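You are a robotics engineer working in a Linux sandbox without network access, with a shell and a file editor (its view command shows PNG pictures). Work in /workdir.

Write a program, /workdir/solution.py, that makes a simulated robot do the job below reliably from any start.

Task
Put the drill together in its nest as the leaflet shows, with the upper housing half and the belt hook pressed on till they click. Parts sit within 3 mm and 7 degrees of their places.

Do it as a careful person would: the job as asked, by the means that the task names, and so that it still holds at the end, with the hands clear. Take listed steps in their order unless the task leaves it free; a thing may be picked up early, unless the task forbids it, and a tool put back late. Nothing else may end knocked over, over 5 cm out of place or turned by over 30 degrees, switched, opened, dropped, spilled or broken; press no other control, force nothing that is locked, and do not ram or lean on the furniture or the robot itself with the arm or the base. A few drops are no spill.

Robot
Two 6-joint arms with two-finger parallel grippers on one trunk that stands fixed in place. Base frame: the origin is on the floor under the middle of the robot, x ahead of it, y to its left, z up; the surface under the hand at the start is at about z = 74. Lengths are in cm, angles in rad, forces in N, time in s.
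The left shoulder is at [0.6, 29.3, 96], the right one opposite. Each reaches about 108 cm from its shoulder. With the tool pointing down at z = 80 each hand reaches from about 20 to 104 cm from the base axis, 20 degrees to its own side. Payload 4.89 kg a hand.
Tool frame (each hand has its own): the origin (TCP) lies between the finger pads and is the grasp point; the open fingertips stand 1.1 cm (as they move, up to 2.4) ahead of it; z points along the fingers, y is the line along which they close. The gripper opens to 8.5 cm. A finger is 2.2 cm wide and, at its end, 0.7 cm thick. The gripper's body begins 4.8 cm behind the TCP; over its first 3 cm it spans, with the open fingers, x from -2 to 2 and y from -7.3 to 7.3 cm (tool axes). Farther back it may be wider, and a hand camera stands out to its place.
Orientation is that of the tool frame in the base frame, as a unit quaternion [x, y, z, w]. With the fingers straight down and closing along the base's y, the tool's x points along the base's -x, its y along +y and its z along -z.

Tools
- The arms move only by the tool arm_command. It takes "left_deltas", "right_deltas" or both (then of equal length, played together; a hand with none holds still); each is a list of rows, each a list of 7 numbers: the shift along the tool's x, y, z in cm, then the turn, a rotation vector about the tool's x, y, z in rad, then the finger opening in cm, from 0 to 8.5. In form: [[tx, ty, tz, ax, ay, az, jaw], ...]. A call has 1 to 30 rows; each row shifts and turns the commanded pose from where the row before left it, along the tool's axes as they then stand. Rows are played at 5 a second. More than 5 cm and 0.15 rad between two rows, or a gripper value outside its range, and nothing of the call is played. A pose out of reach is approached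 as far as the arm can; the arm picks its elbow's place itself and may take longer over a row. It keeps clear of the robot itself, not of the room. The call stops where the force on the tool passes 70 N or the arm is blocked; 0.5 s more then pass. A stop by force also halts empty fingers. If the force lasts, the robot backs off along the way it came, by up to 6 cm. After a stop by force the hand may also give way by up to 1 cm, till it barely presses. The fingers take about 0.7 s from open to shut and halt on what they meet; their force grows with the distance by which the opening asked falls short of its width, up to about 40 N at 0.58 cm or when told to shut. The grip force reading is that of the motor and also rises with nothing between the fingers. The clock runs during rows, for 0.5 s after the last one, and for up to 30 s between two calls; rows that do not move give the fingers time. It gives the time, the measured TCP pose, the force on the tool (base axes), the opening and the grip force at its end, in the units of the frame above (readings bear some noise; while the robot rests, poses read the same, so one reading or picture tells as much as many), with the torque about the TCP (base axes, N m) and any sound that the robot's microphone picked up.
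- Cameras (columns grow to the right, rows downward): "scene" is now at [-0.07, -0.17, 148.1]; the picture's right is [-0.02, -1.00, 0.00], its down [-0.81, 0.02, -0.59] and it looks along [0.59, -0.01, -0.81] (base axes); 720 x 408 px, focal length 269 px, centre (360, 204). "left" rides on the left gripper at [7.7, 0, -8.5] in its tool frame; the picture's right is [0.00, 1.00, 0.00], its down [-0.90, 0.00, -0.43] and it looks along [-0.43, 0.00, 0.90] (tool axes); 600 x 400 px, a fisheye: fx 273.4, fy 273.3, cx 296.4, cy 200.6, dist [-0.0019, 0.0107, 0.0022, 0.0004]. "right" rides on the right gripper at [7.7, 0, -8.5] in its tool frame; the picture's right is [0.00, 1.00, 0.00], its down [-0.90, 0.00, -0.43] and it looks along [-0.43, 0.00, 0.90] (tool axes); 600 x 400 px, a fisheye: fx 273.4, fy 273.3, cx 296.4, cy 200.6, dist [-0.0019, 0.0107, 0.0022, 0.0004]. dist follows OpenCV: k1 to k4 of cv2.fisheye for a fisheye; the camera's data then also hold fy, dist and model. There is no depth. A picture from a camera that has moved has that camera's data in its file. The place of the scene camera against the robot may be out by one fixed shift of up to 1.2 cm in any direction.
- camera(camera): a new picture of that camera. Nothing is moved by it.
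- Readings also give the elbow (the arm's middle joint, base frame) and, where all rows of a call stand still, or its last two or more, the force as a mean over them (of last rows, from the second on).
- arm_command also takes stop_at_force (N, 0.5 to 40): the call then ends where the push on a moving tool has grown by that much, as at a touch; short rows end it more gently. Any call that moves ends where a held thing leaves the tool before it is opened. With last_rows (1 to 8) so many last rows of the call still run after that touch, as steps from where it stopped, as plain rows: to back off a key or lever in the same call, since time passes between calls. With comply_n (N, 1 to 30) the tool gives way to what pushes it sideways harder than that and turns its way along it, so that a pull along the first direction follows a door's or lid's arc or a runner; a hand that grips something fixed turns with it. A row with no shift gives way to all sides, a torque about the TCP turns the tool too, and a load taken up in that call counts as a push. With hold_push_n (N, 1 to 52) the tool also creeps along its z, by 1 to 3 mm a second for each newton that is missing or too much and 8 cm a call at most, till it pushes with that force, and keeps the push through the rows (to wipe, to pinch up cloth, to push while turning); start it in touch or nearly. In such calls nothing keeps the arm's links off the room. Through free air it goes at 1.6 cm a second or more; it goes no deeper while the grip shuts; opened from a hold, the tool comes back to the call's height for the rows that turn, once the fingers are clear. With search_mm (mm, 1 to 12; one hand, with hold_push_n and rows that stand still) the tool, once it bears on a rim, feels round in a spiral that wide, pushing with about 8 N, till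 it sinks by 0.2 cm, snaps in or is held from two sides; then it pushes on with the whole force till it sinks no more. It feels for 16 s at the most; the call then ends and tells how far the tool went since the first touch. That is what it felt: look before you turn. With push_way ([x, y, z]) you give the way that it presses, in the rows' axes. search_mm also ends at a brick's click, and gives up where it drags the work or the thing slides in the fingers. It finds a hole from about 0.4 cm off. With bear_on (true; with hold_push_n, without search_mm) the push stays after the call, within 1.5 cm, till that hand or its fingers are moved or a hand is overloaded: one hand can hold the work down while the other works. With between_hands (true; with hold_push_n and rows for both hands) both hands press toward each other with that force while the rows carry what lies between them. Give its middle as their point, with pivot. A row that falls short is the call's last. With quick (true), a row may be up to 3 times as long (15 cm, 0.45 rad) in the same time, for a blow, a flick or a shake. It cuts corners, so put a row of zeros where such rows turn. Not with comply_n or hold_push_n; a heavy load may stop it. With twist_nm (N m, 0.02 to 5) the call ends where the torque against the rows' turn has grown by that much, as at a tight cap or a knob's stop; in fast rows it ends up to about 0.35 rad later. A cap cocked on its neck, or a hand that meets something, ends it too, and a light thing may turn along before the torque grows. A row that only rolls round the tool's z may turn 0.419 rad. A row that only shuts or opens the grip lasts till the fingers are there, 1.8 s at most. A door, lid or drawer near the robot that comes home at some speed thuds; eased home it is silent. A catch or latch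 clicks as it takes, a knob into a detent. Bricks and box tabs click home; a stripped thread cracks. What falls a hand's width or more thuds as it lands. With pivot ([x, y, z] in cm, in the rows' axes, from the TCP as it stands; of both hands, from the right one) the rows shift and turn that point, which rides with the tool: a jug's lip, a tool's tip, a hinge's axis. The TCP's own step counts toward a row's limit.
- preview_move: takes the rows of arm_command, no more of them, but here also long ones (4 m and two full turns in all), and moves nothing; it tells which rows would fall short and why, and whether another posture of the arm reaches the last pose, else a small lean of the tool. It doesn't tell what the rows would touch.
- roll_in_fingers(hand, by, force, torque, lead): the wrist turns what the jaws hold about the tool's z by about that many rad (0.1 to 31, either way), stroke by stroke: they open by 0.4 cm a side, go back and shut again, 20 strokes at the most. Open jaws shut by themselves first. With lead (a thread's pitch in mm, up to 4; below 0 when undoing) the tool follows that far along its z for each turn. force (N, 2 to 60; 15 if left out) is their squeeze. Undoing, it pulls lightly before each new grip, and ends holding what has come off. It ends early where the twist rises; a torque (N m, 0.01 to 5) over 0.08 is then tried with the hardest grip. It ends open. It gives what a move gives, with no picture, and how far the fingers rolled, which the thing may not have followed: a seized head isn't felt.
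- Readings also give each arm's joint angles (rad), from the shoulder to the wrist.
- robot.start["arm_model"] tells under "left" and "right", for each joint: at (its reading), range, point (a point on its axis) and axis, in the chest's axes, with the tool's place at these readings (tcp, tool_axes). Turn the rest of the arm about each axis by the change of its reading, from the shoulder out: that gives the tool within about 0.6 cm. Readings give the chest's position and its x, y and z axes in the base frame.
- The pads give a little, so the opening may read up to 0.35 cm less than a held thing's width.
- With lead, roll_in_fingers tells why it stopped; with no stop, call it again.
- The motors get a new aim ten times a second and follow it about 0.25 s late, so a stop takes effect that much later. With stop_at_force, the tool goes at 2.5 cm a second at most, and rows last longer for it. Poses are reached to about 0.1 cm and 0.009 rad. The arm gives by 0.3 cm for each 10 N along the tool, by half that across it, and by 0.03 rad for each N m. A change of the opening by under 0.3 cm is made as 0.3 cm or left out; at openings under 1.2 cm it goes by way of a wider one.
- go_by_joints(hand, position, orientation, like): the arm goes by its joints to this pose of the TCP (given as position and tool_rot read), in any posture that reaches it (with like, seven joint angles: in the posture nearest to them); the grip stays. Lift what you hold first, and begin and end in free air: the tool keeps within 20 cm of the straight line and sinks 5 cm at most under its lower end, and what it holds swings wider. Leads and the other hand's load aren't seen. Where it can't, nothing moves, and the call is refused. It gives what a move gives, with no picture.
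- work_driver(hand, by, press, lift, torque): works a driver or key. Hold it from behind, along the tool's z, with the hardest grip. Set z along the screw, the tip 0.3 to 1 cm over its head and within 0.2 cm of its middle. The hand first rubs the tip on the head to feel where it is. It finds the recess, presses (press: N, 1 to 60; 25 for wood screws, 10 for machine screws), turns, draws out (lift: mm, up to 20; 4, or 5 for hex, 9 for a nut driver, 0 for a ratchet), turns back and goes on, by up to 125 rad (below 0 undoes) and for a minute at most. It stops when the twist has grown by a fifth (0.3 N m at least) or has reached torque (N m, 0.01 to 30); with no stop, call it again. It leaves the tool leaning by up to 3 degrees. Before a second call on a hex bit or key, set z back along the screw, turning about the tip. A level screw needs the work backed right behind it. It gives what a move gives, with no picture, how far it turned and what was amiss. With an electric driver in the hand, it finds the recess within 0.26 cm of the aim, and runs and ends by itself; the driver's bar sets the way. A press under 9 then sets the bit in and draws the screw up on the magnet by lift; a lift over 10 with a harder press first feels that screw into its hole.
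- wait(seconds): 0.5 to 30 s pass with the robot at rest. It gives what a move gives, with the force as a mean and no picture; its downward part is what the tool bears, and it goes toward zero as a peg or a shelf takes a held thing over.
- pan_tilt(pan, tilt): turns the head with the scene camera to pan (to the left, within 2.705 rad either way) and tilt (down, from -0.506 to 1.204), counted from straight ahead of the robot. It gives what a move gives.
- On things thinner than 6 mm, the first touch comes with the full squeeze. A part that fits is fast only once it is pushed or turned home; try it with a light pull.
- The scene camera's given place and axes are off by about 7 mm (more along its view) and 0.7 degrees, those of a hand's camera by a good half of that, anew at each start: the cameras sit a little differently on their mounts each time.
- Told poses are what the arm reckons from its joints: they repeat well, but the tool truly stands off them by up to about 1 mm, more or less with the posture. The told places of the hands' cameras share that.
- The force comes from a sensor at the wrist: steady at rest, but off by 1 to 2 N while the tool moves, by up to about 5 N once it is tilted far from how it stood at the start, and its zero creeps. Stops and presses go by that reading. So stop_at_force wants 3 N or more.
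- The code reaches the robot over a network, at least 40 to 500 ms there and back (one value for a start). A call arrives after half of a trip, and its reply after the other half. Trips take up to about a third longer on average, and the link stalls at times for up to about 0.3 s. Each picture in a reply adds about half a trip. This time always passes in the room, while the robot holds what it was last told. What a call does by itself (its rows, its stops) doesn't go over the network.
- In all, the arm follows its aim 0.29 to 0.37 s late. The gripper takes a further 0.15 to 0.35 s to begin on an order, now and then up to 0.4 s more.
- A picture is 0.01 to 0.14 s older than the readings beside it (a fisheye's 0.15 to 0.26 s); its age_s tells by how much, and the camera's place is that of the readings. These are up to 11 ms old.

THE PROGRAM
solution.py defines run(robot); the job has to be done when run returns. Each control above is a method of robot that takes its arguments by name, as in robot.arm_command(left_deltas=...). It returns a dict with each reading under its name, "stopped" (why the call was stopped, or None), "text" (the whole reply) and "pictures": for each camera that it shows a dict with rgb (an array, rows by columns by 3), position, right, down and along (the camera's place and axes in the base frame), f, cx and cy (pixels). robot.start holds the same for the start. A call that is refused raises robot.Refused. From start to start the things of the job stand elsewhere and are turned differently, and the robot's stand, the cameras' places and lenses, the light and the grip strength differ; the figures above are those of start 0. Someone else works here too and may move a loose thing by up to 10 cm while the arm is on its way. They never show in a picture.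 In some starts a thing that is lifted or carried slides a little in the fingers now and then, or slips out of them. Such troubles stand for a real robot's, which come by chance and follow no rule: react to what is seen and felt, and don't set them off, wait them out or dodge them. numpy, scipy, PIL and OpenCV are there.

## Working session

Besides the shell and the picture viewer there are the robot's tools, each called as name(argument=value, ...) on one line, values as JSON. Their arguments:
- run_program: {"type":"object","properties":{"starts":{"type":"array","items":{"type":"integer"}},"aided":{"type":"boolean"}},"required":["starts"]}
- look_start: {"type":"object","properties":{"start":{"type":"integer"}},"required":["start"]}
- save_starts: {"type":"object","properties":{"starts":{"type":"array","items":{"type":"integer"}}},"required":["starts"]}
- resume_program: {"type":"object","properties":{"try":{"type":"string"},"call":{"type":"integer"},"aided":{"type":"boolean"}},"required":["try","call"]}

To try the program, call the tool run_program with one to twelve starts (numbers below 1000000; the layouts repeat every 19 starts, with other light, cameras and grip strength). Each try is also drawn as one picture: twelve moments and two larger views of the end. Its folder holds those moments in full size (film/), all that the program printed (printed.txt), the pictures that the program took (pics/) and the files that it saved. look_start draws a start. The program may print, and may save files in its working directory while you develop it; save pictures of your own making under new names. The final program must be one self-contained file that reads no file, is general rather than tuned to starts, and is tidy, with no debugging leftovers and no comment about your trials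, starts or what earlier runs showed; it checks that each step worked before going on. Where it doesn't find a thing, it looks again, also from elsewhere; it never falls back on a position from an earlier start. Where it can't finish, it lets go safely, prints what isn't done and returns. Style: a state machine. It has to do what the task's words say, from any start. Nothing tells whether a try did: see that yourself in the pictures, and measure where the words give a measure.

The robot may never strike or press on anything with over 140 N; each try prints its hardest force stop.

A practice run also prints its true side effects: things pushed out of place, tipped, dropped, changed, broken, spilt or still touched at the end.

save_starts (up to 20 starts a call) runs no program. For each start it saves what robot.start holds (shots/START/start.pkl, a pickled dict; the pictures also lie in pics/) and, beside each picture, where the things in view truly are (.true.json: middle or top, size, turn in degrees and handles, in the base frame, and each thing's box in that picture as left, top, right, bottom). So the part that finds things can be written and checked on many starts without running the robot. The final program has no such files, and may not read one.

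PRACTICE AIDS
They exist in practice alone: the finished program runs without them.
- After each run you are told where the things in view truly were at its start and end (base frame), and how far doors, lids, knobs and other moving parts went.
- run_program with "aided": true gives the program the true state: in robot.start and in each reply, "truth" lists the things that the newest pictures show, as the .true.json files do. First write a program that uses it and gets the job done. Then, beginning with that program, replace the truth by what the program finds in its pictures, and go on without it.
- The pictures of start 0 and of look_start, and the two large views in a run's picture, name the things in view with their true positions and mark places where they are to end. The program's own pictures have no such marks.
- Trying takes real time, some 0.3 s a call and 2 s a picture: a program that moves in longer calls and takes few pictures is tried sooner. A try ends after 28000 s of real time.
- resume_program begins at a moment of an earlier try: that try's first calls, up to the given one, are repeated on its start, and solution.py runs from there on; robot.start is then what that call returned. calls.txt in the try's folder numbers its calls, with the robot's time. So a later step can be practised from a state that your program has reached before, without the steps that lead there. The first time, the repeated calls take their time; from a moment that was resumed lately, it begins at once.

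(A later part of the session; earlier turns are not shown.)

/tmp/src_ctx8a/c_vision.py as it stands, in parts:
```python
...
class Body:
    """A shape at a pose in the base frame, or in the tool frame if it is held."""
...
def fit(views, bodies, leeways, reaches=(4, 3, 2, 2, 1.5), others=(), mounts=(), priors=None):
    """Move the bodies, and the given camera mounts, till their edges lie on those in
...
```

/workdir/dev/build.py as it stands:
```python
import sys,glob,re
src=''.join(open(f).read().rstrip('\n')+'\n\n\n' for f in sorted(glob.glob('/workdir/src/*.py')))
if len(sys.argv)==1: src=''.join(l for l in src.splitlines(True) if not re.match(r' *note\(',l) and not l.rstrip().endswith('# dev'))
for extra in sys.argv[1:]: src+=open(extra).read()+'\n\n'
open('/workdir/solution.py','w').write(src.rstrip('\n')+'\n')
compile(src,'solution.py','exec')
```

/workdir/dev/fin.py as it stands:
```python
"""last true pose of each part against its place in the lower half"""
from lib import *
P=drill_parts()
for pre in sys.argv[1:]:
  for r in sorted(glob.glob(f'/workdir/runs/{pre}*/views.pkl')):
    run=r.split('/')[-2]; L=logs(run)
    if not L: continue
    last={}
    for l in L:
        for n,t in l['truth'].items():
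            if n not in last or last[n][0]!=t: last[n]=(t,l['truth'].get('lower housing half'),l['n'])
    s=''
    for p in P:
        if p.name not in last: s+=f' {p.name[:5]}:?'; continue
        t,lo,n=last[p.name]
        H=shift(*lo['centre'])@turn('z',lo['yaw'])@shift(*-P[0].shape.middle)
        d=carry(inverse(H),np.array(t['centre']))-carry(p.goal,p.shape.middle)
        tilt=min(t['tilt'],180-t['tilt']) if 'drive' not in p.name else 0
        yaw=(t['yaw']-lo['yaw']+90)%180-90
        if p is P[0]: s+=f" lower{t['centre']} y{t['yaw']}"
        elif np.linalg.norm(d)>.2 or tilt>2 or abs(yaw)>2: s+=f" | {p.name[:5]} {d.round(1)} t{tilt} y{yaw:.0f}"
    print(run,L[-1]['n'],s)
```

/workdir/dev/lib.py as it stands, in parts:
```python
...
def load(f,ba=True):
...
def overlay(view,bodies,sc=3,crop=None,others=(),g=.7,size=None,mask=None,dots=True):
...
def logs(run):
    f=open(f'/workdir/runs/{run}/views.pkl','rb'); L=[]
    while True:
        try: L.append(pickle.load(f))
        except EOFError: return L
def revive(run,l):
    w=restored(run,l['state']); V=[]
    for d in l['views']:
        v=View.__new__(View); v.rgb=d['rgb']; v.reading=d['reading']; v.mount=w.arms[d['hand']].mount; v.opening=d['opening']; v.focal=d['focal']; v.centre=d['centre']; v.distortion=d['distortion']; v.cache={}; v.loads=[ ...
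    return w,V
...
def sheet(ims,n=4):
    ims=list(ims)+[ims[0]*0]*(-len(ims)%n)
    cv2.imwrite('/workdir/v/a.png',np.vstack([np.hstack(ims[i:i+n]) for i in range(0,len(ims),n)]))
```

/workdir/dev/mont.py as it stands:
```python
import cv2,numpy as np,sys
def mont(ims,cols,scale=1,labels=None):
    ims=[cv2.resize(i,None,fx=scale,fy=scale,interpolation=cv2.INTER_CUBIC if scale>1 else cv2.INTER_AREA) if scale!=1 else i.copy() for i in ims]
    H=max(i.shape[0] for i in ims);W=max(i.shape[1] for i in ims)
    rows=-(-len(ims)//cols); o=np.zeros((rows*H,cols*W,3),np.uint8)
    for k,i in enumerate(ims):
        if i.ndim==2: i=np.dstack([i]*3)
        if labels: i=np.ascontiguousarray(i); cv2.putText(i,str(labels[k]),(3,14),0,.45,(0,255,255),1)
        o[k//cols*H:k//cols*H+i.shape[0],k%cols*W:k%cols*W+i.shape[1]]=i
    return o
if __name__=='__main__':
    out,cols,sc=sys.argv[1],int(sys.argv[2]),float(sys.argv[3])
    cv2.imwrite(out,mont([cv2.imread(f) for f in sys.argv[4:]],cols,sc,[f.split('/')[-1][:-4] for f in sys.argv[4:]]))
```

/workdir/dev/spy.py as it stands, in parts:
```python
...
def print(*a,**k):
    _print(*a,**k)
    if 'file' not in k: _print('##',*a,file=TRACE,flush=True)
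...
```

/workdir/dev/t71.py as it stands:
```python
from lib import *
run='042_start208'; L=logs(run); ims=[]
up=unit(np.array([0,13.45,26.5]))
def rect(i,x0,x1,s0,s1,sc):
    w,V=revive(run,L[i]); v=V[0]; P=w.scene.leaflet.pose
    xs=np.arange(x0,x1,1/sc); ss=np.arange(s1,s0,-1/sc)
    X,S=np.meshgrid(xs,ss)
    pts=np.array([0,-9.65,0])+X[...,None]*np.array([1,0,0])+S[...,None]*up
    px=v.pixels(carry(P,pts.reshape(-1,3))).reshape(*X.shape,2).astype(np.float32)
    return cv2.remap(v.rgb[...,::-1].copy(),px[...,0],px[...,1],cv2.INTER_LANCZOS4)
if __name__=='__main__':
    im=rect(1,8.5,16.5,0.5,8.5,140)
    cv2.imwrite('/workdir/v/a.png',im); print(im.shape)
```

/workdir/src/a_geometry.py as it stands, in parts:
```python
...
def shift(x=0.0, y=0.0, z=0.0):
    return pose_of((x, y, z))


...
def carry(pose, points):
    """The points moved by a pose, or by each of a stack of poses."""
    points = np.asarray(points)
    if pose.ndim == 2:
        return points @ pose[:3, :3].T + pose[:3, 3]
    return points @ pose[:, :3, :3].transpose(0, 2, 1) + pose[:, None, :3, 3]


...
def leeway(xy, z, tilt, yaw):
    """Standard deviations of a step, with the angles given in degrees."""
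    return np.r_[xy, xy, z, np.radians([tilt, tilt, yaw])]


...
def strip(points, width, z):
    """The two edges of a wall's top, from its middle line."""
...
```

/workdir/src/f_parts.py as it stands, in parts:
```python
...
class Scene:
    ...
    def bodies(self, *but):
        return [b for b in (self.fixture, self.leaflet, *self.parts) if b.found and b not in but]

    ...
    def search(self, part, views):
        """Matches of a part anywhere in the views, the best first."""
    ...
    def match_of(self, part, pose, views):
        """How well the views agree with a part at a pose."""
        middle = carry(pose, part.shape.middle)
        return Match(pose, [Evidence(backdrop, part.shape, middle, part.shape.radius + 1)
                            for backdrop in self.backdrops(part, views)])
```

View /workdir/v/a.png

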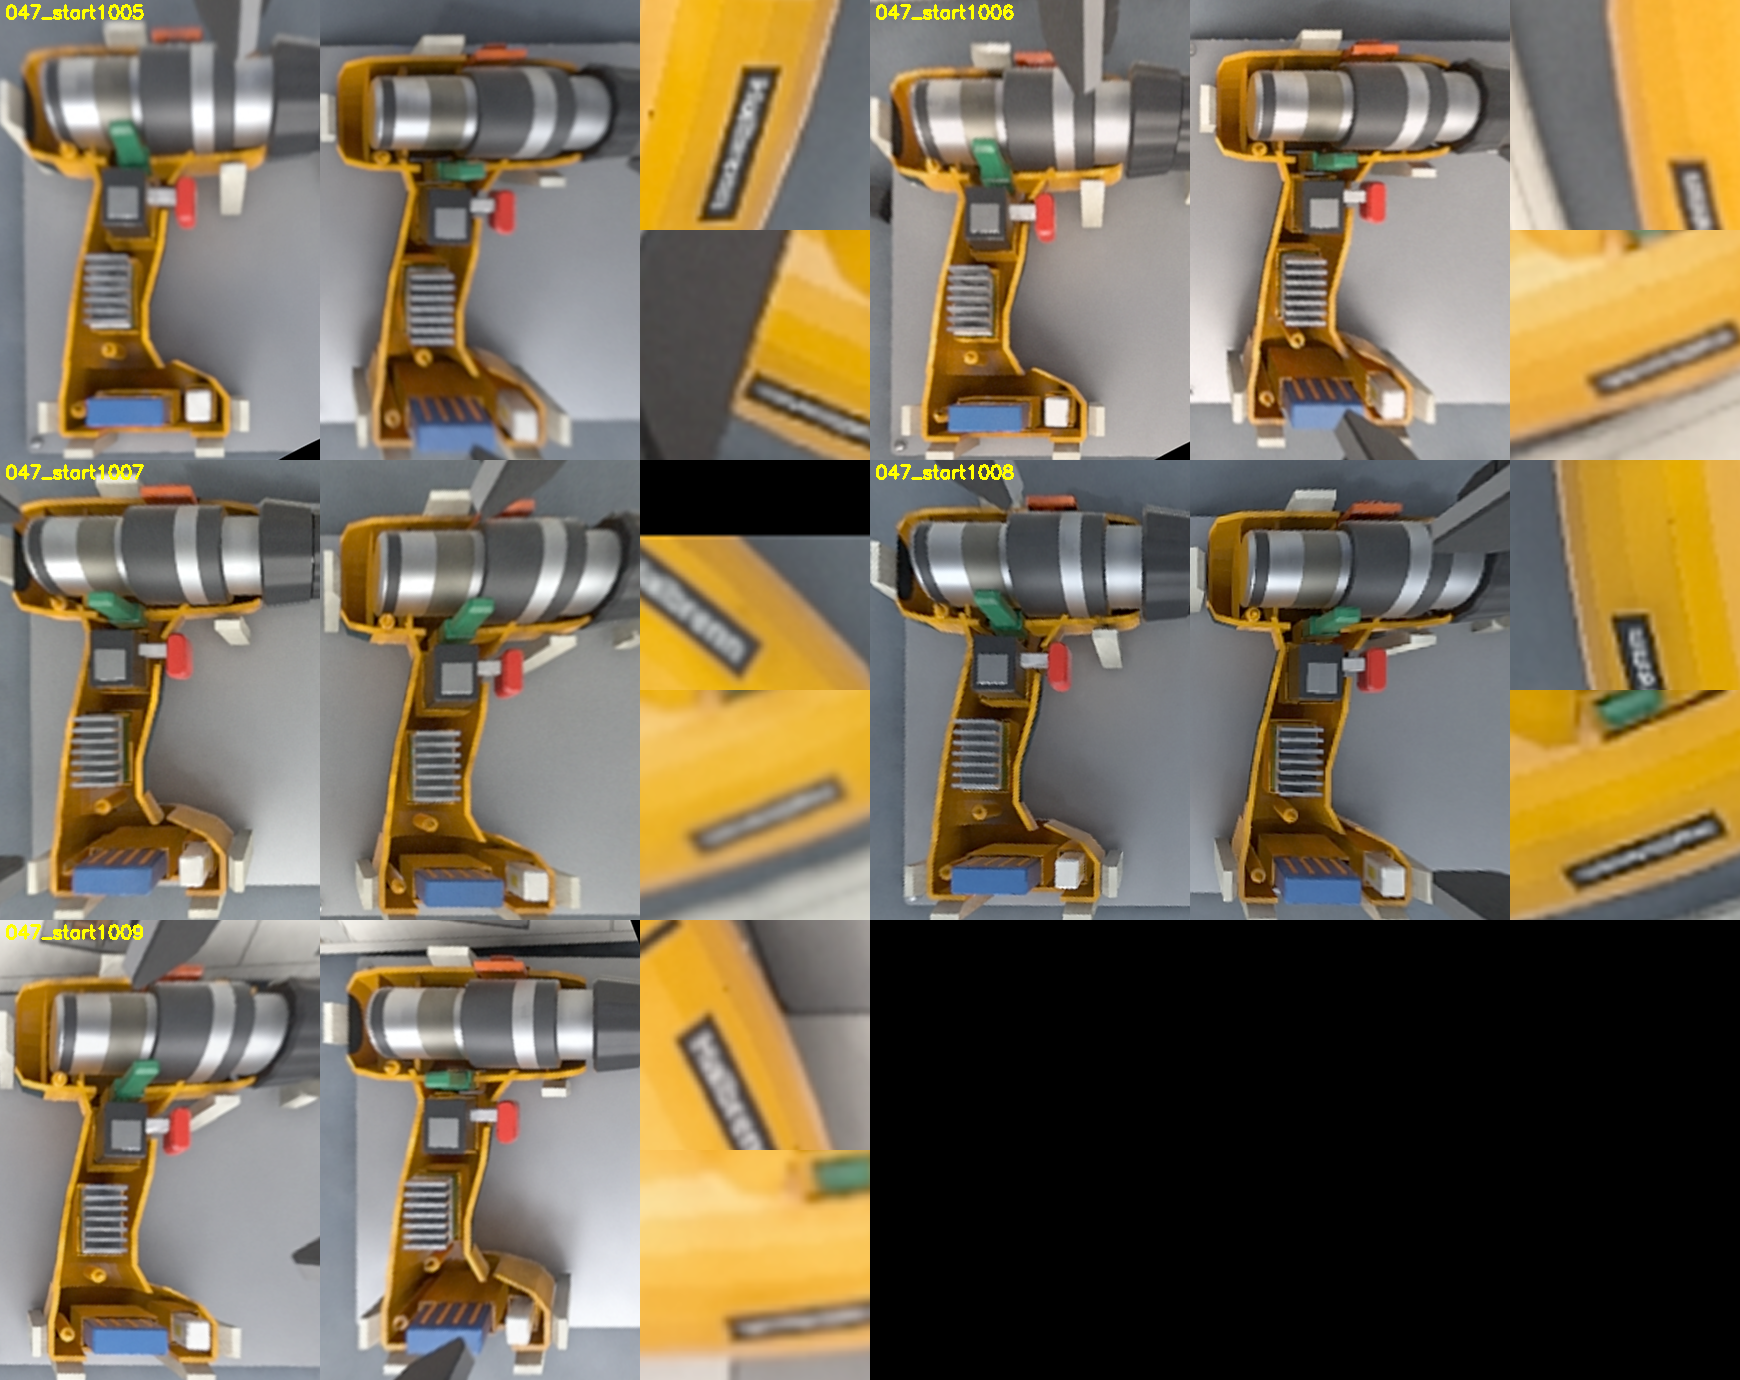

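View /workdir/runs/047_start1009/film.png

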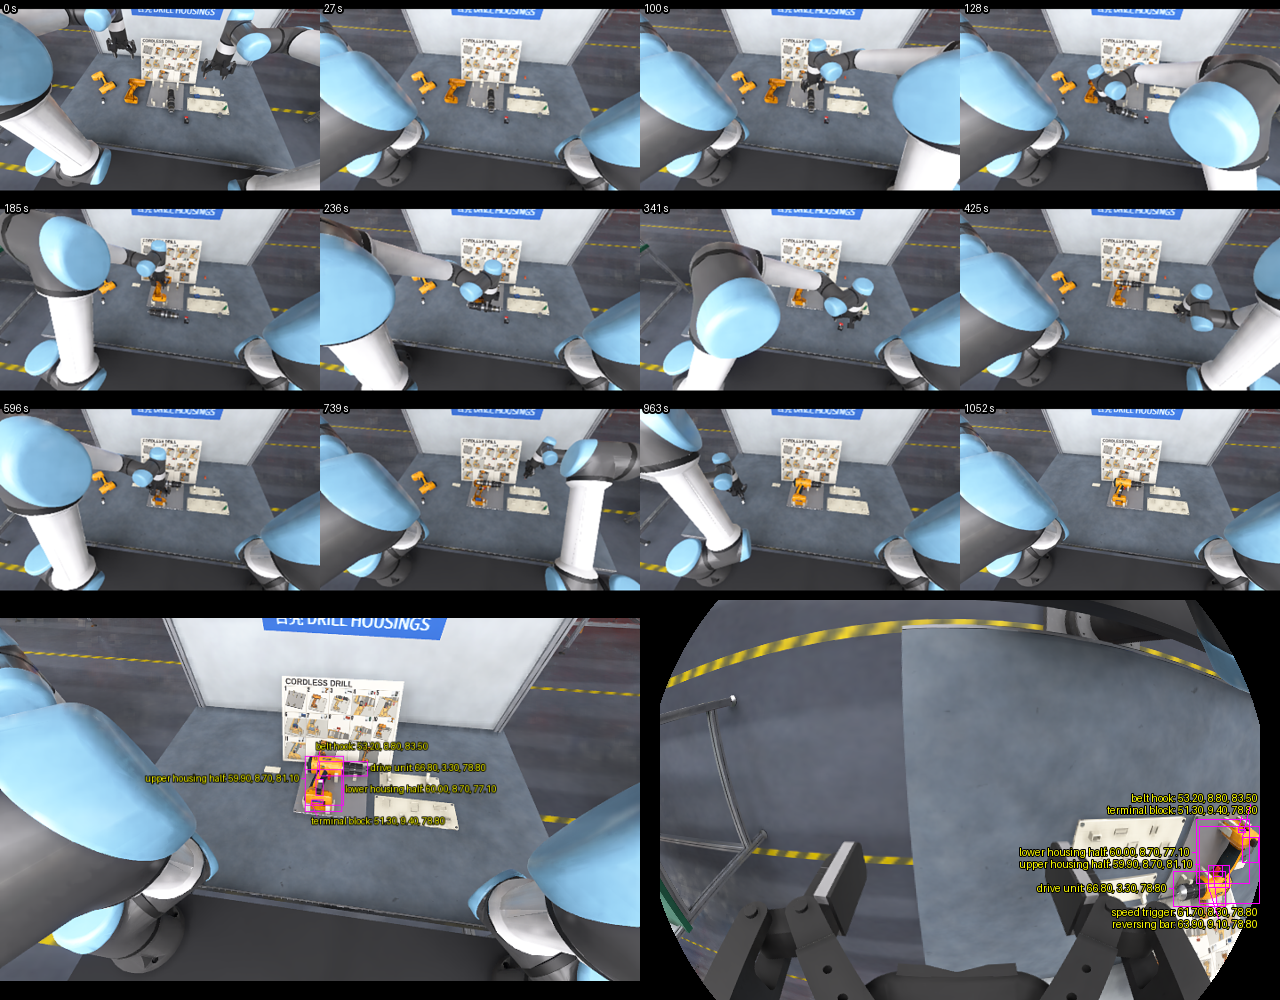

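```bash
cd /workdir; python dev/build.py dev/spy.py; cat > dev/sum.sh <<'EOT'
#!/bin/bash
cd /workdir; dev/tr.sh $1 150 | grep -v "survey\|pressed\|in hand drive\|pushed gear.* t\(0\|1\|180\|179\)$\|put together\|touch belt"; cd dev; OMP_NUM_THREADS=1 python fin.py $1; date
EOT
chmod +x dev/sum.sh
```

```text
(no output)
```

run_program(starts=[217,218,219,220,221], aided=true)

```text
start 217: the program ran to its end; ended at 758 s after 334 calls; force stops 0; side effects: none; picture: runs/048_start217/film.png
truly, at the start (base frame, cm): lower housing half middle [74.4, 28.0, 76.3], turned -90.0 degrees; drive unit middle [91.2, -22.8, 76.5], turned 0.0 degrees; speed trigger middle [52.0, -3.3, 74.9], turned 59.0 degrees; motor controller middle [57.5, -1.6, 74.9], turned -13.0 degrees; terminal block middle [88.4, -11.3, 75.4], turned -103.0 degrees; lamp module middle [95.3, -17.8, 74.9], turned 136.0 degrees; gear selector middle [68.4, -16.6, 75.5], turned -176.0 degrees; reversing bar middle [66.5, -33.5, 77.4], turned -90.0 degrees; upper housing half middle [63.0, 52.3, 76.3], turned -151.0 degrees; belt hook middle [59.2, 6.8, 74.7], turned 59.0 degrees
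truly, at the end (base frame, cm): lower housing half middle [75.0, 8.7, 77.1], turned -90.0 degrees; drive unit middle [81.8, 3.5, 78.8], turned -90.0 degrees; speed trigger middle [76.6, 8.2, 78.8], turned -91.0 degrees; terminal block middle [66.2, 9.4, 78.8], turned -90.0 degrees; gear selector middle [84.9, 6.8, 78.8], turned -90.0 degrees; reversing bar middle [78.9, 9.0, 78.8], turned -90.0 degrees; upper housing half middle [74.9, 8.7, 81.2], turned -90.0 degrees; belt hook middle [68.2, 8.7, 83.5], turned -90.0 degrees
lower housing half: in place
drive unit: in place
speed trigger: in place
motor controller: in place
terminal block: in place
lamp module: in place
gear selector: in place
reversing bar: in place
upper housing half: in place
belt hook: in place
The drill is put together.

start 218: the program ran to its end; ended at 811 s after 359 calls; force stops 0; side effects: none; picture: runs/048_start218/film.png
truly, at the start (base frame, cm): lower housing half middle [62.7, 24.6, 76.2], turned -93.0 degrees; drive unit middle [66.6, -9.2, 76.5], turned 170.0 degrees; speed trigger middle [71.2, -24.3, 75.5], turned 50.0 degrees; motor controller middle [47.3, 9.0, 74.9], turned -169.0 degrees; terminal block middle [44.5, -23.8, 75.4], turned -168.0 degrees; lamp module middle [61.5, 7.4, 75.7], turned -171.0 degrees; gear selector middle [45.0, 2.8, 74.5], turned -2.0 degrees; reversing bar middle [56.5, -33.5, 77.4], turned -90.0 degrees; upper housing half middle [74.0, 42.2, 76.3], turned -95.0 degrees; belt hook middle [43.1, 30.8, 74.7], turned -92.0 degrees; leaflet middle [90.5, -2.3, 87.3], turned -95.0 degrees
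truly, at the end (base frame, cm): lower housing half middle [65.0, 8.8, 77.1], turned -90.0 degrees; drive unit middle [71.8, 3.6, 78.8], turned -91.0 degrees; speed trigger middle [66.7, 8.4, 78.8], turned -90.0 degrees; terminal block middle [56.3, 9.5, 78.8], turned -90.0 degrees; reversing bar middle [69.0, 9.2, 78.8], turned -90.0 degrees; upper housing half middle [64.9, 8.8, 81.1], turned -90.0 degrees; belt hook middle [58.2, 8.8, 83.5], turned -90.0 degrees
lower housing half: in place
drive unit: in place
speed trigger: in place
motor controller: in place
terminal block: in place
lamp module: in place
gear selector: in place
reversing bar: in place
upper housing half: in place
belt hook: in place
The drill is put together.

start 219: the program ran to its end; ended at 991 s after 384 calls; force stops 0; side effects: none; picture: runs/048_start219/film.png
truly, at the start (base frame, cm): lower housing half middle [79.2, 16.6, 76.4], turned 130.0 degrees; drive unit middle [58.6, -7.2, 76.6], turned -15.0 degrees; speed trigger middle [82.8, -23.2, 75.5], turned 12.0 degrees; motor controller middle [76.6, -5.6, 75.7], turned -80.0 degrees; terminal block middle [46.1, -36.1, 75.4], turned -94.0 degrees; lamp module middle [90.3, -1.7, 74.9], turned 114.0 degrees; gear selector middle [91.0, -24.6, 74.9], turned 96.0 degrees; reversing bar middle [66.5, -38.5, 77.4], turned -90.0 degrees; upper housing half middle [59.9, 39.8, 76.3], turned -63.0 degrees; belt hook middle [76.2, 35.6, 74.7], turned 131.0 degrees
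truly, at the end (base frame, cm): lower housing half middle [75.0, 3.8, 77.1], turned -90.0 degrees; drive unit middle [81.9, -1.5, 78.8], turned -90.0 degrees; speed trigger middle [76.7, 3.4, 78.8], turned -90.0 degrees; terminal block middle [66.3, 4.4, 78.8], turned 90.0 degrees; reversing bar middle [78.9, 4.2, 78.8], turned -90.0 degrees; upper housing half middle [74.9, 3.8, 81.1], turned -90.0 degrees; belt hook middle [68.2, 3.7, 83.5], turned -91.0 degrees
lower housing half: in place
drive unit: in place
speed trigger: in place
motor controller: in place
terminal block: in place
lamp module: in place
gear selector: in place
reversing bar: in place
upper housing half: in place
belt hook: in place
The drill is put together.

start 220: the program ran to its end; ended at 898 s after 391 calls; force stops 0; side effects: none; picture: runs/048_start220/film.png
truly, at the start (base frame, cm): lower housing half middle [65.2, 13.2, 76.1], turned -64.0 degrees; drive unit middle [72.1, -26.4, 77.0], turned -8.0 degrees; speed trigger middle [59.7, -14.4, 74.9], turned 100.0 degrees; motor controller middle [70.4, -1.2, 75.7], turned 10.0 degrees; terminal block middle [57.1, -27.4, 75.4], turned 130.0 degrees; lamp module middle [58.1, -8.0, 74.9], turned -148.0 degrees; gear selector middle [86.3, -6.1, 75.7], turned 41.0 degrees; reversing bar middle [66.5, -38.5, 77.4], turned -90.0 degrees; upper housing half middle [74.1, 37.3, 76.3], turned -89.0 degrees; belt hook middle [75.5, 47.7, 74.7], turned -64.0 degrees
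truly, at the end (base frame, cm): lower housing half middle [75.0, 3.8, 77.1], turned -90.0 degrees; drive unit middle [81.8, -1.4, 78.7], turned -90.0 degrees; speed trigger middle [76.7, 3.4, 78.8], turned -90.0 degrees; terminal block middle [66.3, 4.4, 78.8], turned 90.0 degrees; reversing bar middle [79.0, 4.2, 78.8], turned -90.0 degrees; upper housing half middle [74.9, 3.8, 81.1], turned -90.0 degrees; belt hook middle [68.2, 3.8, 83.5], turned -90.0 degrees
TAKE: the fingers did not close on the motor controller
lower housing half: in place
drive unit: in place
speed trigger: in place
motor controller: in place
terminal block: in place
lamp module: in place
gear selector: in place
reversing bar: in place
upper housing half: in place
belt hook: in place
The drill is put together.

start 221: the program ran to its end; ended at 1004 s after 366 calls; force stops 0; side effects: none; picture: runs/048_start221/film.png
truly, at the start (base frame, cm): lower housing half middle [55.6, 16.0, 75.9], turned -60.0 degrees; drive unit middle [47.4, -13.9, 76.5], turned 88.0 degrees; speed trigger middle [62.8, -49.1, 74.9], turned -35.0 degrees; motor controller middle [71.8, -5.3, 75.7], turned 56.0 degrees; terminal block middle [78.3, -26.1, 76.0], turned -51.0 degrees; lamp module middle [57.0, -34.6, 74.7], turned 83.0 degrees; gear selector middle [87.2, -12.7, 74.5], turned -36.0 degrees; reversing bar middle [61.5, -38.5, 77.4], turned -90.0 degrees; upper housing half middle [58.7, 39.8, 76.3], turned 90.0 degrees; belt hook middle [72.6, 29.3, 74.7], turned 11.0 degrees
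truly, at the end (base frame, cm): lower housing half middle [70.0, 3.8, 77.1], turned -90.0 degrees; drive unit middle [76.9, -1.6, 78.8], turned -90.0 degrees; speed trigger middle [71.7, 3.3, 78.8], turned -90.0 degrees; terminal block middle [61.2, 4.4, 78.8], turned 90.0 degrees; reversing bar middle [74.0, 4.2, 78.8], turned -90.0 degrees; upper housing half middle [69.9, 3.8, 81.1], turned -90.0 degrees; belt hook middle [63.2, 3.7, 83.5], turned -90.0 degrees
lower housing half: in place
drive unit: in place
speed trigger: in place
motor controller: in place
terminal block: in place
lamp module: in place
gear selector: in place
reversing bar: in place
upper housing half: in place
belt hook: in place
The drill is put together.
```

```bash
/workdir/dev/sum.sh 048
```

```text
048_start217
 84 seat drive off=[-0.17 -0.05 -0.04] angle=0.27 q=0.59 q2=0.59 | e-t[-0.06  0.17 -0.09] t4
254 touch reversi left=1.83 stopped=True force=[-0.7  0.3 -0.6]
255 search reversi off=[-0.06 -0.24 -0.06] 
267 seat drive off=[-0.22  0.   -0.03] angle=0.38 q=0.56 q2=0.56 | e-t[-0.03  0.09 -0.08] t5
048_start218
 31 measure lamp quality=0.54 edges=0.49 share=1.00 | e-t[0.03 0.02 0.01] t0
125 in hand speed moved=[ 0.   -0.    0.18] turned=[-0.  0.  0.] quality=0.48 | e-t[ 0.05  0.01 -0.03] t2
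317 touch upper left=0.20 stopped=True force=[-2.3  1.  -0.2]
048_start219
314 relook upper distance=0.18 angle=1.38 quality=-0.33 share=1.00 | e-t[-5.62 -7.02  0.02] t0
346 touch upper left=0.20 stopped=True force=[-0.4 -0.5  1.9]
048_start220
## TAKE: the fingers did not close on the motor controller
 63 measure motor quality=0.50 edges=0.43 share=1.00 | e-t[-0.02  0.52 -0.02] t0
 65 relook motor distance=0.04 angle=0.49 quality=0.57 share=1.00 | e-t[-0.06  0.51 -0.02] t0
 74 in hand motor moved=[-0.   -0.    0.03] turned=[ 0.  0. -0.] quality=0.54 | e-t[ 0.5   0.48 -0.06] t1
143 seat drive off=[-0.21 -0.02 -0.01] angle=0.15 q=0.54 q2=0.54 | e-t[0.08 0.15 0.03] t11
324 seat drive off=[-0.22 -0.01  0.01] angle=0.07 q=0.55 q2=0.55 | e-t[0.07 0.18 0.06] t11
048_start221
268 pushed gear at=[0.01 1.08 2.91] force=[-0.3 -1.3 -0.5] | e-t[ 0.07 -0.02 -0.01] t178
323 in hand upper moved=[0.02 0.02 0.15] turned=[-0.   1.7  0. ] quality=0.65 | e-t[ 0.04 -0.05  0.01] t0
330 touch upper left=0.21 stopped=True force=[0.2 0.1 1.1]
354 in hand belt moved=[ 0.    0.   -0.04] turned=[ 0. -0.  0.] quality=0.60 | e-t[ 0.23 -0.03 -0.16] t1
365 seat belt off=[ 0.01 -0.08  0.18] angle=0.45 q=0.57 q2=0.57 | e-t[0.06 0.04 0.13] t0
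048_start217 333  lower[75.0, 8.7, 77.1] y-90.0 | termi [-0.2 -0.2 -0.1] t0 y0 | lamp  [-0.1 -0.2 -0.1] t0 y0
048_start218 358  lower[65.0, 8.8, 77.1] y-90.0
048_start219 383  lower[75.0, 3.8, 77.1] y-90.0
048_start220 390  lower[75.0, 3.8, 77.1] y-90.0 | drive [ 0.  -0.2 -0.1] t0 y0 | gear  [ 0.1 -0.2 -0.1] t0 y0
048_start221 365  lower[70.0, 3.8, 77.1] y-90.0 | drive [ 0.2 -0.1 -0. ] t0 y0
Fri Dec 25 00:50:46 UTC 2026
```

```bash
cd /workdir/dev; export OMP_NUM_THREADS=1 OPENBLAS_NUM_THREADS=1; cat > t75.py <<'EOT'
from t71 import *
import collections
S=collections.defaultdict(set)
for f in glob.glob('/workdir/shots/*/pics/*.true.json'):
    d=json.load(open(f)); d=d if isinstance(d,list) else d.get('things',d)
    for t in d:
        if t['name'] in('drive unit','lower housing half'): S[t['name']].add(tuple(t['size']))
print(dict(S))
out=[]
for i in (0,1,2,5,6):
    sc=200; im=rect(i,7.5,16.5,5.7,8.1,sc); out.append(cv2.resize(im,None,fx=.9,fy=.9))
cv2.imwrite('/workdir/v/a.png',np.vstack(out[:3]))
from scipy.signal import find_peaks
for i in (0,1,2,5,6):
    im=rect(i,7.5,16.5,5.7,8.1,200).astype(float); g=im.mean(2)
    r=int((8.1-6.76)*200); p=g[r-4:r+5].mean(0); k,_=find_peaks(-p,prominence=3); print(i,'dark lines',k)
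    d=np.gradient(cv2.GaussianBlur(p[None],(0,0),3)[0]); k,_=find_peaks(abs(d),height=.5,prominence=.3); print('   edges',[(int(a),'+' if d[a]>0 else '-') for a in k])
EOT
python t75.py
```

```text
{'lower housing half': {(12.4, 20.2, 4.5)}, 'drive unit': {(19.4, 5.1, 5.1)}}
0 dark lines [ 207  271  336  397  451  483  515  544  598  781 1052 1170 1279 1428 1479 1527 1557 1605]
   edges [(193, '-'), (215, '+'), (259, '-'), (284, '+'), (320, '-'), (343, '+'), (360, '-'), (416, '+'), (440, '-'), (459, '+'), (475, '-'), (492, '+'), (507, '-'), (522, '+'), (535, '-'), (557, '+'), (626, '-'), (806, '+'), (826, '-'), (1040, '-'), (1058, '+'), (1073, '-'), (1183, '+'), (1202, '-'), (1444, '+'), (1514, '-'), (1535, '+'), (1549, '-'), (1567, '+'), (1598, '-'), (1618, '+')]
1 dark lines [ 201  267  329  390  392  444  473  509  535  583  639  776  989 1046 1079 1211 1414 1512 1543 1593 1772]
   edges [(190, '-'), (208, '+'), (255, '-'), (284, '+'), (311, '-'), (336, '+'), (352, '-'), (410, '+'), (434, '-'), (452, '+'), (466, '-'), (481, '+'), (502, '-'), (516, '+'), (529, '-'), (545, '+'), (562, '-'), (622, '-'), (793, '+'), (1029, '-'), (1054, '+'), (1069, '-'), (1169, '+'), (1188, '-'), (1272, '+'), (1293, '-'), (1431, '+'), (1451, '-'), (1500, '-'), (1521, '+'), (1536, '-'), (1553, '+'), (1585, '-'), (1604, '+')]
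2 dark lines [ 199  267  330  392  442  477  507  535  583  639 1047 1141 1263 1413 1472 1516 1598 1645]
   edges [(167, '+'), (185, '-'), (207, '+'), (258, '-'), (276, '+'), (295, '-'), (318, '-'), (338, '+'), (359, '-'), (409, '+'), (431, '-'), (450, '+'), (468, '-'), (486, '+'), (501, '-'), (515, '+'), (528, '-'), (544, '+'), (622, '-'), (795, '+'), (1032, '-'), (1054, '+'), (1071, '-'), (1173, '+'), (1195, '-'), (1437, '+'), (1462, '-'), (1479, '+'), (1502, '-'), (1527, '+'), (1565, '+'), (1589, '-'), (1613, '+'), (1636, '-')]
5 dark lines [ 201  268  299  330  383  443  478  506  543  583  778  954 1052 1162 1276 1326 1421 1469 1523 1552 1600]
   edges [(188, '-'), (210, '+'), (261, '-'), (277, '+'), (292, '-'), (303, '+'), (319, '-'), (339, '+'), (358, '-'), (408, '+'), (434, '-'), (452, '+'), (470, '-'), (486, '+'), (500, '-'), (514, '+'), (533, '-'), (554, '+'), (575, '-'), (621, '-'), (798, '+'), (817, '-'), (1035, '-'), (1075, '-'), (1176, '+'), (1200, '-'), (1286, '+'), (1439, '+'), (1461, '-'), (1513, '-'), (1530, '+'), (1544, '-'), (1562, '+'), (1593, '-'), (1612, '+')]
6 dark lines [ 205  266  330  390  448  477  513  541  639  725  984 1159 1266 1418 1472 1521 1559 1600]
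   edges [(191, '-'), (213, '+'), (257, '-'), (276, '+'), (317, '-'), (338, '+'), (354, '-'), (414, '+'), (439, '-'), (455, '+'), (470, '-'), (485, '+'), (503, '-'), (520, '+'), (535, '-'), (552, '+'), (570, '-'), (625, '-'), (647, '+'), (799, '+'), (1037, '-'), (1078, '-'), (1175, '+'), (1197, '-'), (1440, '+'), (1464, '-'), (1480, '+'), (1505, '-'), (1532, '+'), (1551, '-'), (1570, '+'), (1591, '-'), (1615, '+'), (1638, '-')]
```

View /workdir/v/a.png

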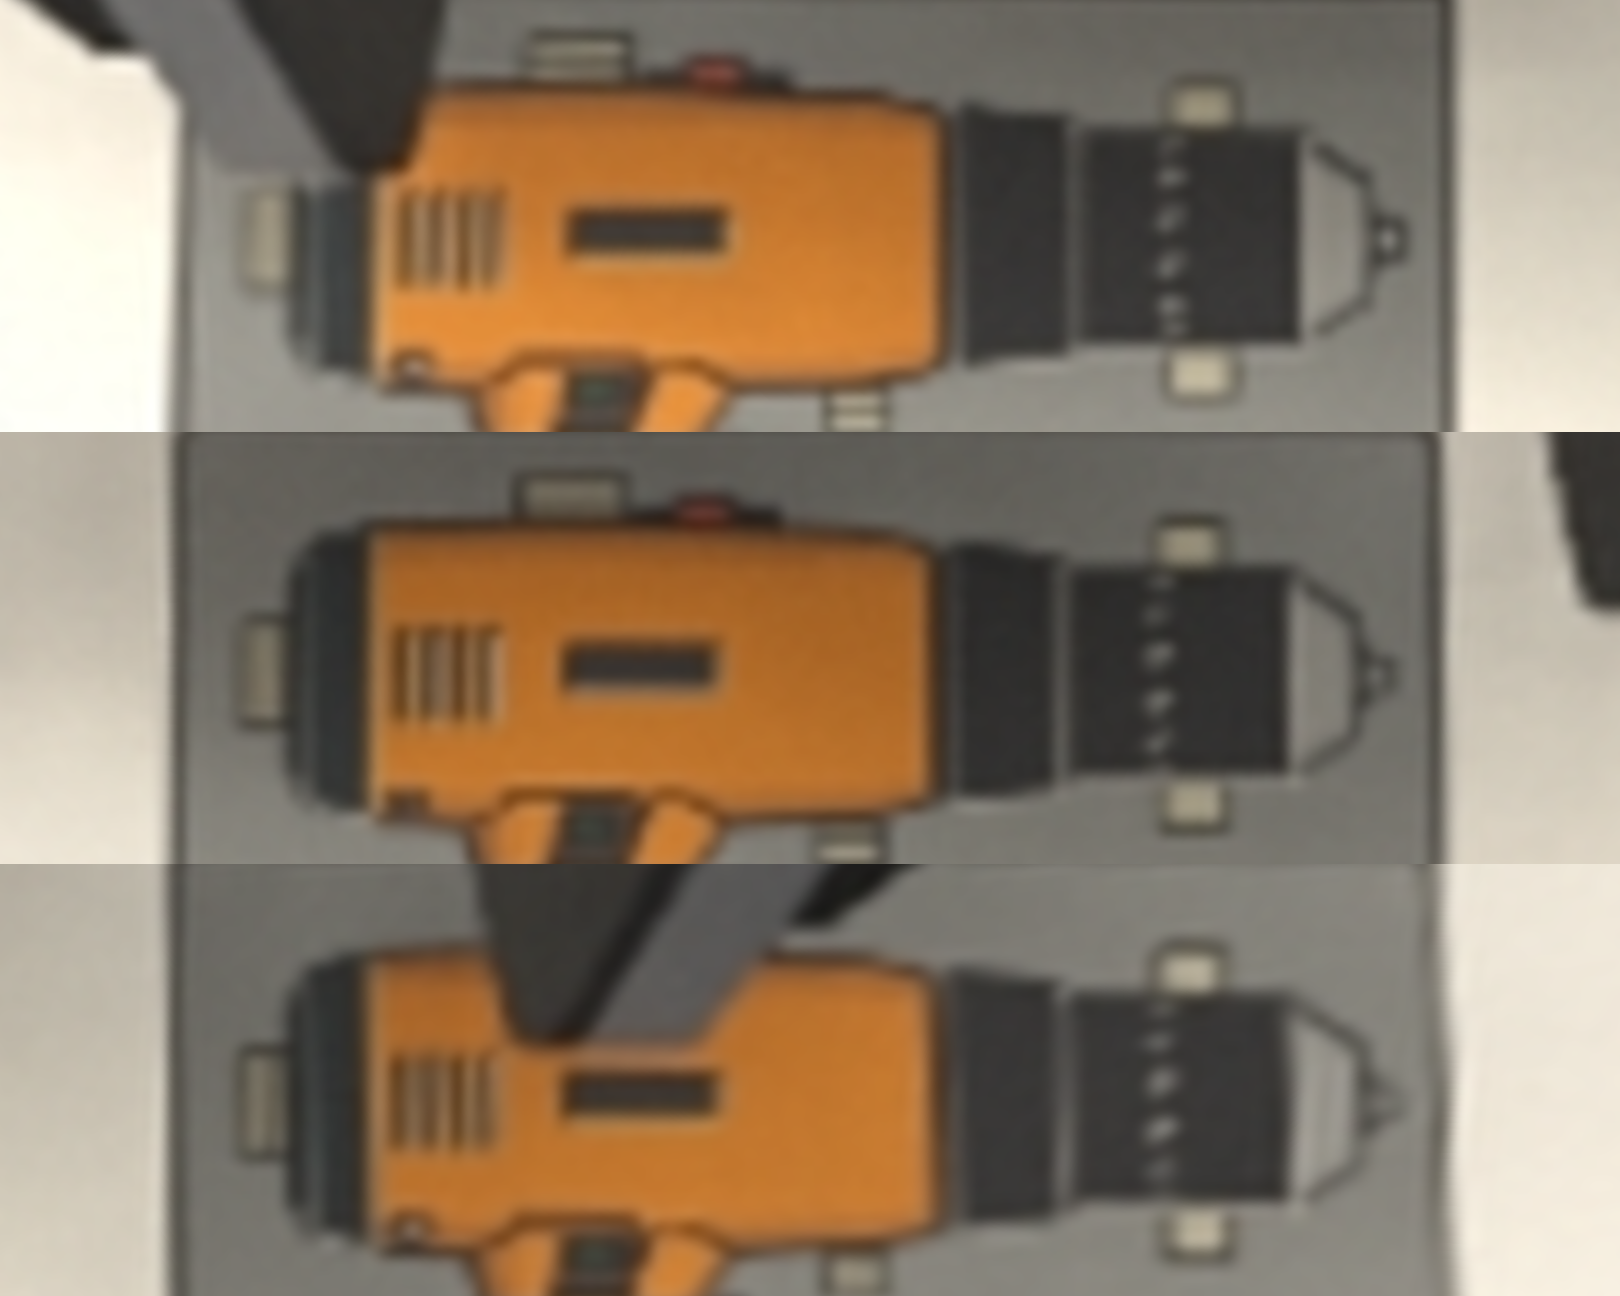

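```bash
cd /workdir/dev; export OMP_NUM_THREADS=1 OPENBLAS_NUM_THREADS=1; cat > t76.py <<'EOT'
from lib import *
import re
for f in sorted(glob.glob('/workdir/runs/0[2-4]*/trace.txt')):
    for l in open(f):
        if ('measure motor' in l or 'seat motor' in l or 'in hand motor' in l) and 'e-t' in l:
            e=np.array(re.search(r'e-t\[([^\]]*)\]',l).group(1).split(),float)
            if np.linalg.norm(e)>.3: print(f.split('/')[-2],l.strip()[:130])
run='048_start220'
for l in logs(run):
    if l['tag']=='measure' and l['name']=='motor controller':
        w,V=revive(run,l); p=w.scene.parts[3]; print(l['n'],carry(l['pose'],p.shape.middle)-l['truth'][p.name]['centre'])
        ims=[]
        for d in (-.517,0,.517):
            b=Body(p.shape,l['pose']@shift(y=d)); fit(V,[b],[leeway(.1,.05,.3,2)],(2,1.5,1.5),w.scene.bodies(p)); m=w.scene.match_of(p,b.pose,V)
            print('  ',d,b.middle-l['truth'][p.name]['centre'],round(m.merit,2),round(m.quality,2),round(m.edges,2))
        if l['n']==63: sheet([overlay(v,[Body(p.shape,l['pose'])],crop=(l['pose'][:3,3],4),size=500) for v in V],2)
EOT
python t76.py
```

```text
029_start27 207 measure motor quality=-0.16 share=1.00 | e-t[1.24 2.24 0.81] t0
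034_start109 152 measure motor quality=0.52 edges=0.34 share=1.00 | e-t[ 0.14  0.1  -0.51] t16
036_start202 27 measure motor quality=-0.22 edges=0.01 share=1.00 | e-t[-0.03 -4.61  0.81] t0
036_start203 227 in hand motor moved=[-0.13 -0.    0.65] turned=[ -0.  -12.4  -0. ] quality=0.66 | e-t[ 0.17 -0.04 -0.3 ] t12
048_start220 63 measure motor quality=0.50 edges=0.43 share=1.00 | e-t[-0.02  0.52 -0.02] t0
048_start220 74 in hand motor moved=[-0.   -0.    0.03] turned=[ 0.  0. -0.] quality=0.54 | e-t[ 0.5   0.48 -0.06] t1
47 [ 0.07  0.   -0.01]
   -0.517 [-0.01  0.51  0.04] 7.28 0.52 0.41
   0 [0.08 0.   0.04] 10.13 0.67 0.49
   0.517 [ 0.17 -0.5   0.02] 7.89 0.54 0.43
63 [-0.02  0.52 -0.02]
   -0.517 [-0.07  1.03 -0.02] 5.33 0.4 0.37
   0 [-0.02  0.52 -0.02] 7.14 0.5 0.43
   0.517 [ 0.04  0.   -0.02] 9.33 0.63 0.48
173 [ 0.04  0.1  -0.01]
   -0.517 [ 0.41  0.46 -0.02] 10.21 0.69 0.49
   0 [ 0.04  0.1  -0.02] 13.73 0.87 0.58
   0.517 [-0.33 -0.26 -0.02] 9.29 0.63 0.47
```

```bash
cd /workdir; ls; md5sum solution.py dev/prod_v1.py; wc -l dev/prod_v1.py src/*.py
```

```text
dev
pics
runs
shots
solution.py
src
start0
v
7eb2d4de8a61759dda38cd91ea9f0f8e  solution.py
afef3e29eace4e2a62b656a34734dadf  dev/prod_v1.py
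  2385 dev/prod_v1.py
   329 src/a_geometry.py
   208 src/b_models.py
   250 src/c_vision.py
   278 src/d_search.py
   214 src/e_arms.py
   244 src/f_parts.py
   180 src/g_plans.py
   400 src/h_work.py
   284 src/i_job.py
  4772 total
030: runs are PARALLEL in this 4GB sandbox; 8 at once thrashed memory and 7 were cut (33,35,74,37,38,58,42 used; 22 ok). Use <=5 per call
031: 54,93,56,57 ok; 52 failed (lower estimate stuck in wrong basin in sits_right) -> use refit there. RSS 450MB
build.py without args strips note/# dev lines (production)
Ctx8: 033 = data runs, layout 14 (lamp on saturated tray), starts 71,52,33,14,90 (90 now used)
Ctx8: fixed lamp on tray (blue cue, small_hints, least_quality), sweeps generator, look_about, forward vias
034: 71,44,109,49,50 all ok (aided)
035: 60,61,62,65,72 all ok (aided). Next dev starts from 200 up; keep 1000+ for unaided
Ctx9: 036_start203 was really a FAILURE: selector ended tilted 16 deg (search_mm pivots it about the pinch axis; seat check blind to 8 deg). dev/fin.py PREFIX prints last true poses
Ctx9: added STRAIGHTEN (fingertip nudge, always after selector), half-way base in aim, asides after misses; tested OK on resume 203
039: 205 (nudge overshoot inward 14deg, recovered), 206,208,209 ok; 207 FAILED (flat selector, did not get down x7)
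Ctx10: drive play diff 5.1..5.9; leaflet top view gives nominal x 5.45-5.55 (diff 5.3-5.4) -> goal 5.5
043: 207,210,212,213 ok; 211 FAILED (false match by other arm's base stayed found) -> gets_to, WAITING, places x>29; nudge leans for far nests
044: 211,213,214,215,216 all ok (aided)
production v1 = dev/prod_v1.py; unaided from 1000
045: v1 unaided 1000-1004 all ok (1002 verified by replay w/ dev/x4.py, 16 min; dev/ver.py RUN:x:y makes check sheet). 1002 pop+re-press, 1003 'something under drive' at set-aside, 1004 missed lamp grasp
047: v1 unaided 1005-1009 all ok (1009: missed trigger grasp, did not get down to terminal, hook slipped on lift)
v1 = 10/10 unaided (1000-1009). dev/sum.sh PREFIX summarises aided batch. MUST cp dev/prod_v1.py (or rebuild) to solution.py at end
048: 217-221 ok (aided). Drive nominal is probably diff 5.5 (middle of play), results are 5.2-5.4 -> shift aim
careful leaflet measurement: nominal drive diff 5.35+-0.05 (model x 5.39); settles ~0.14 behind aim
```

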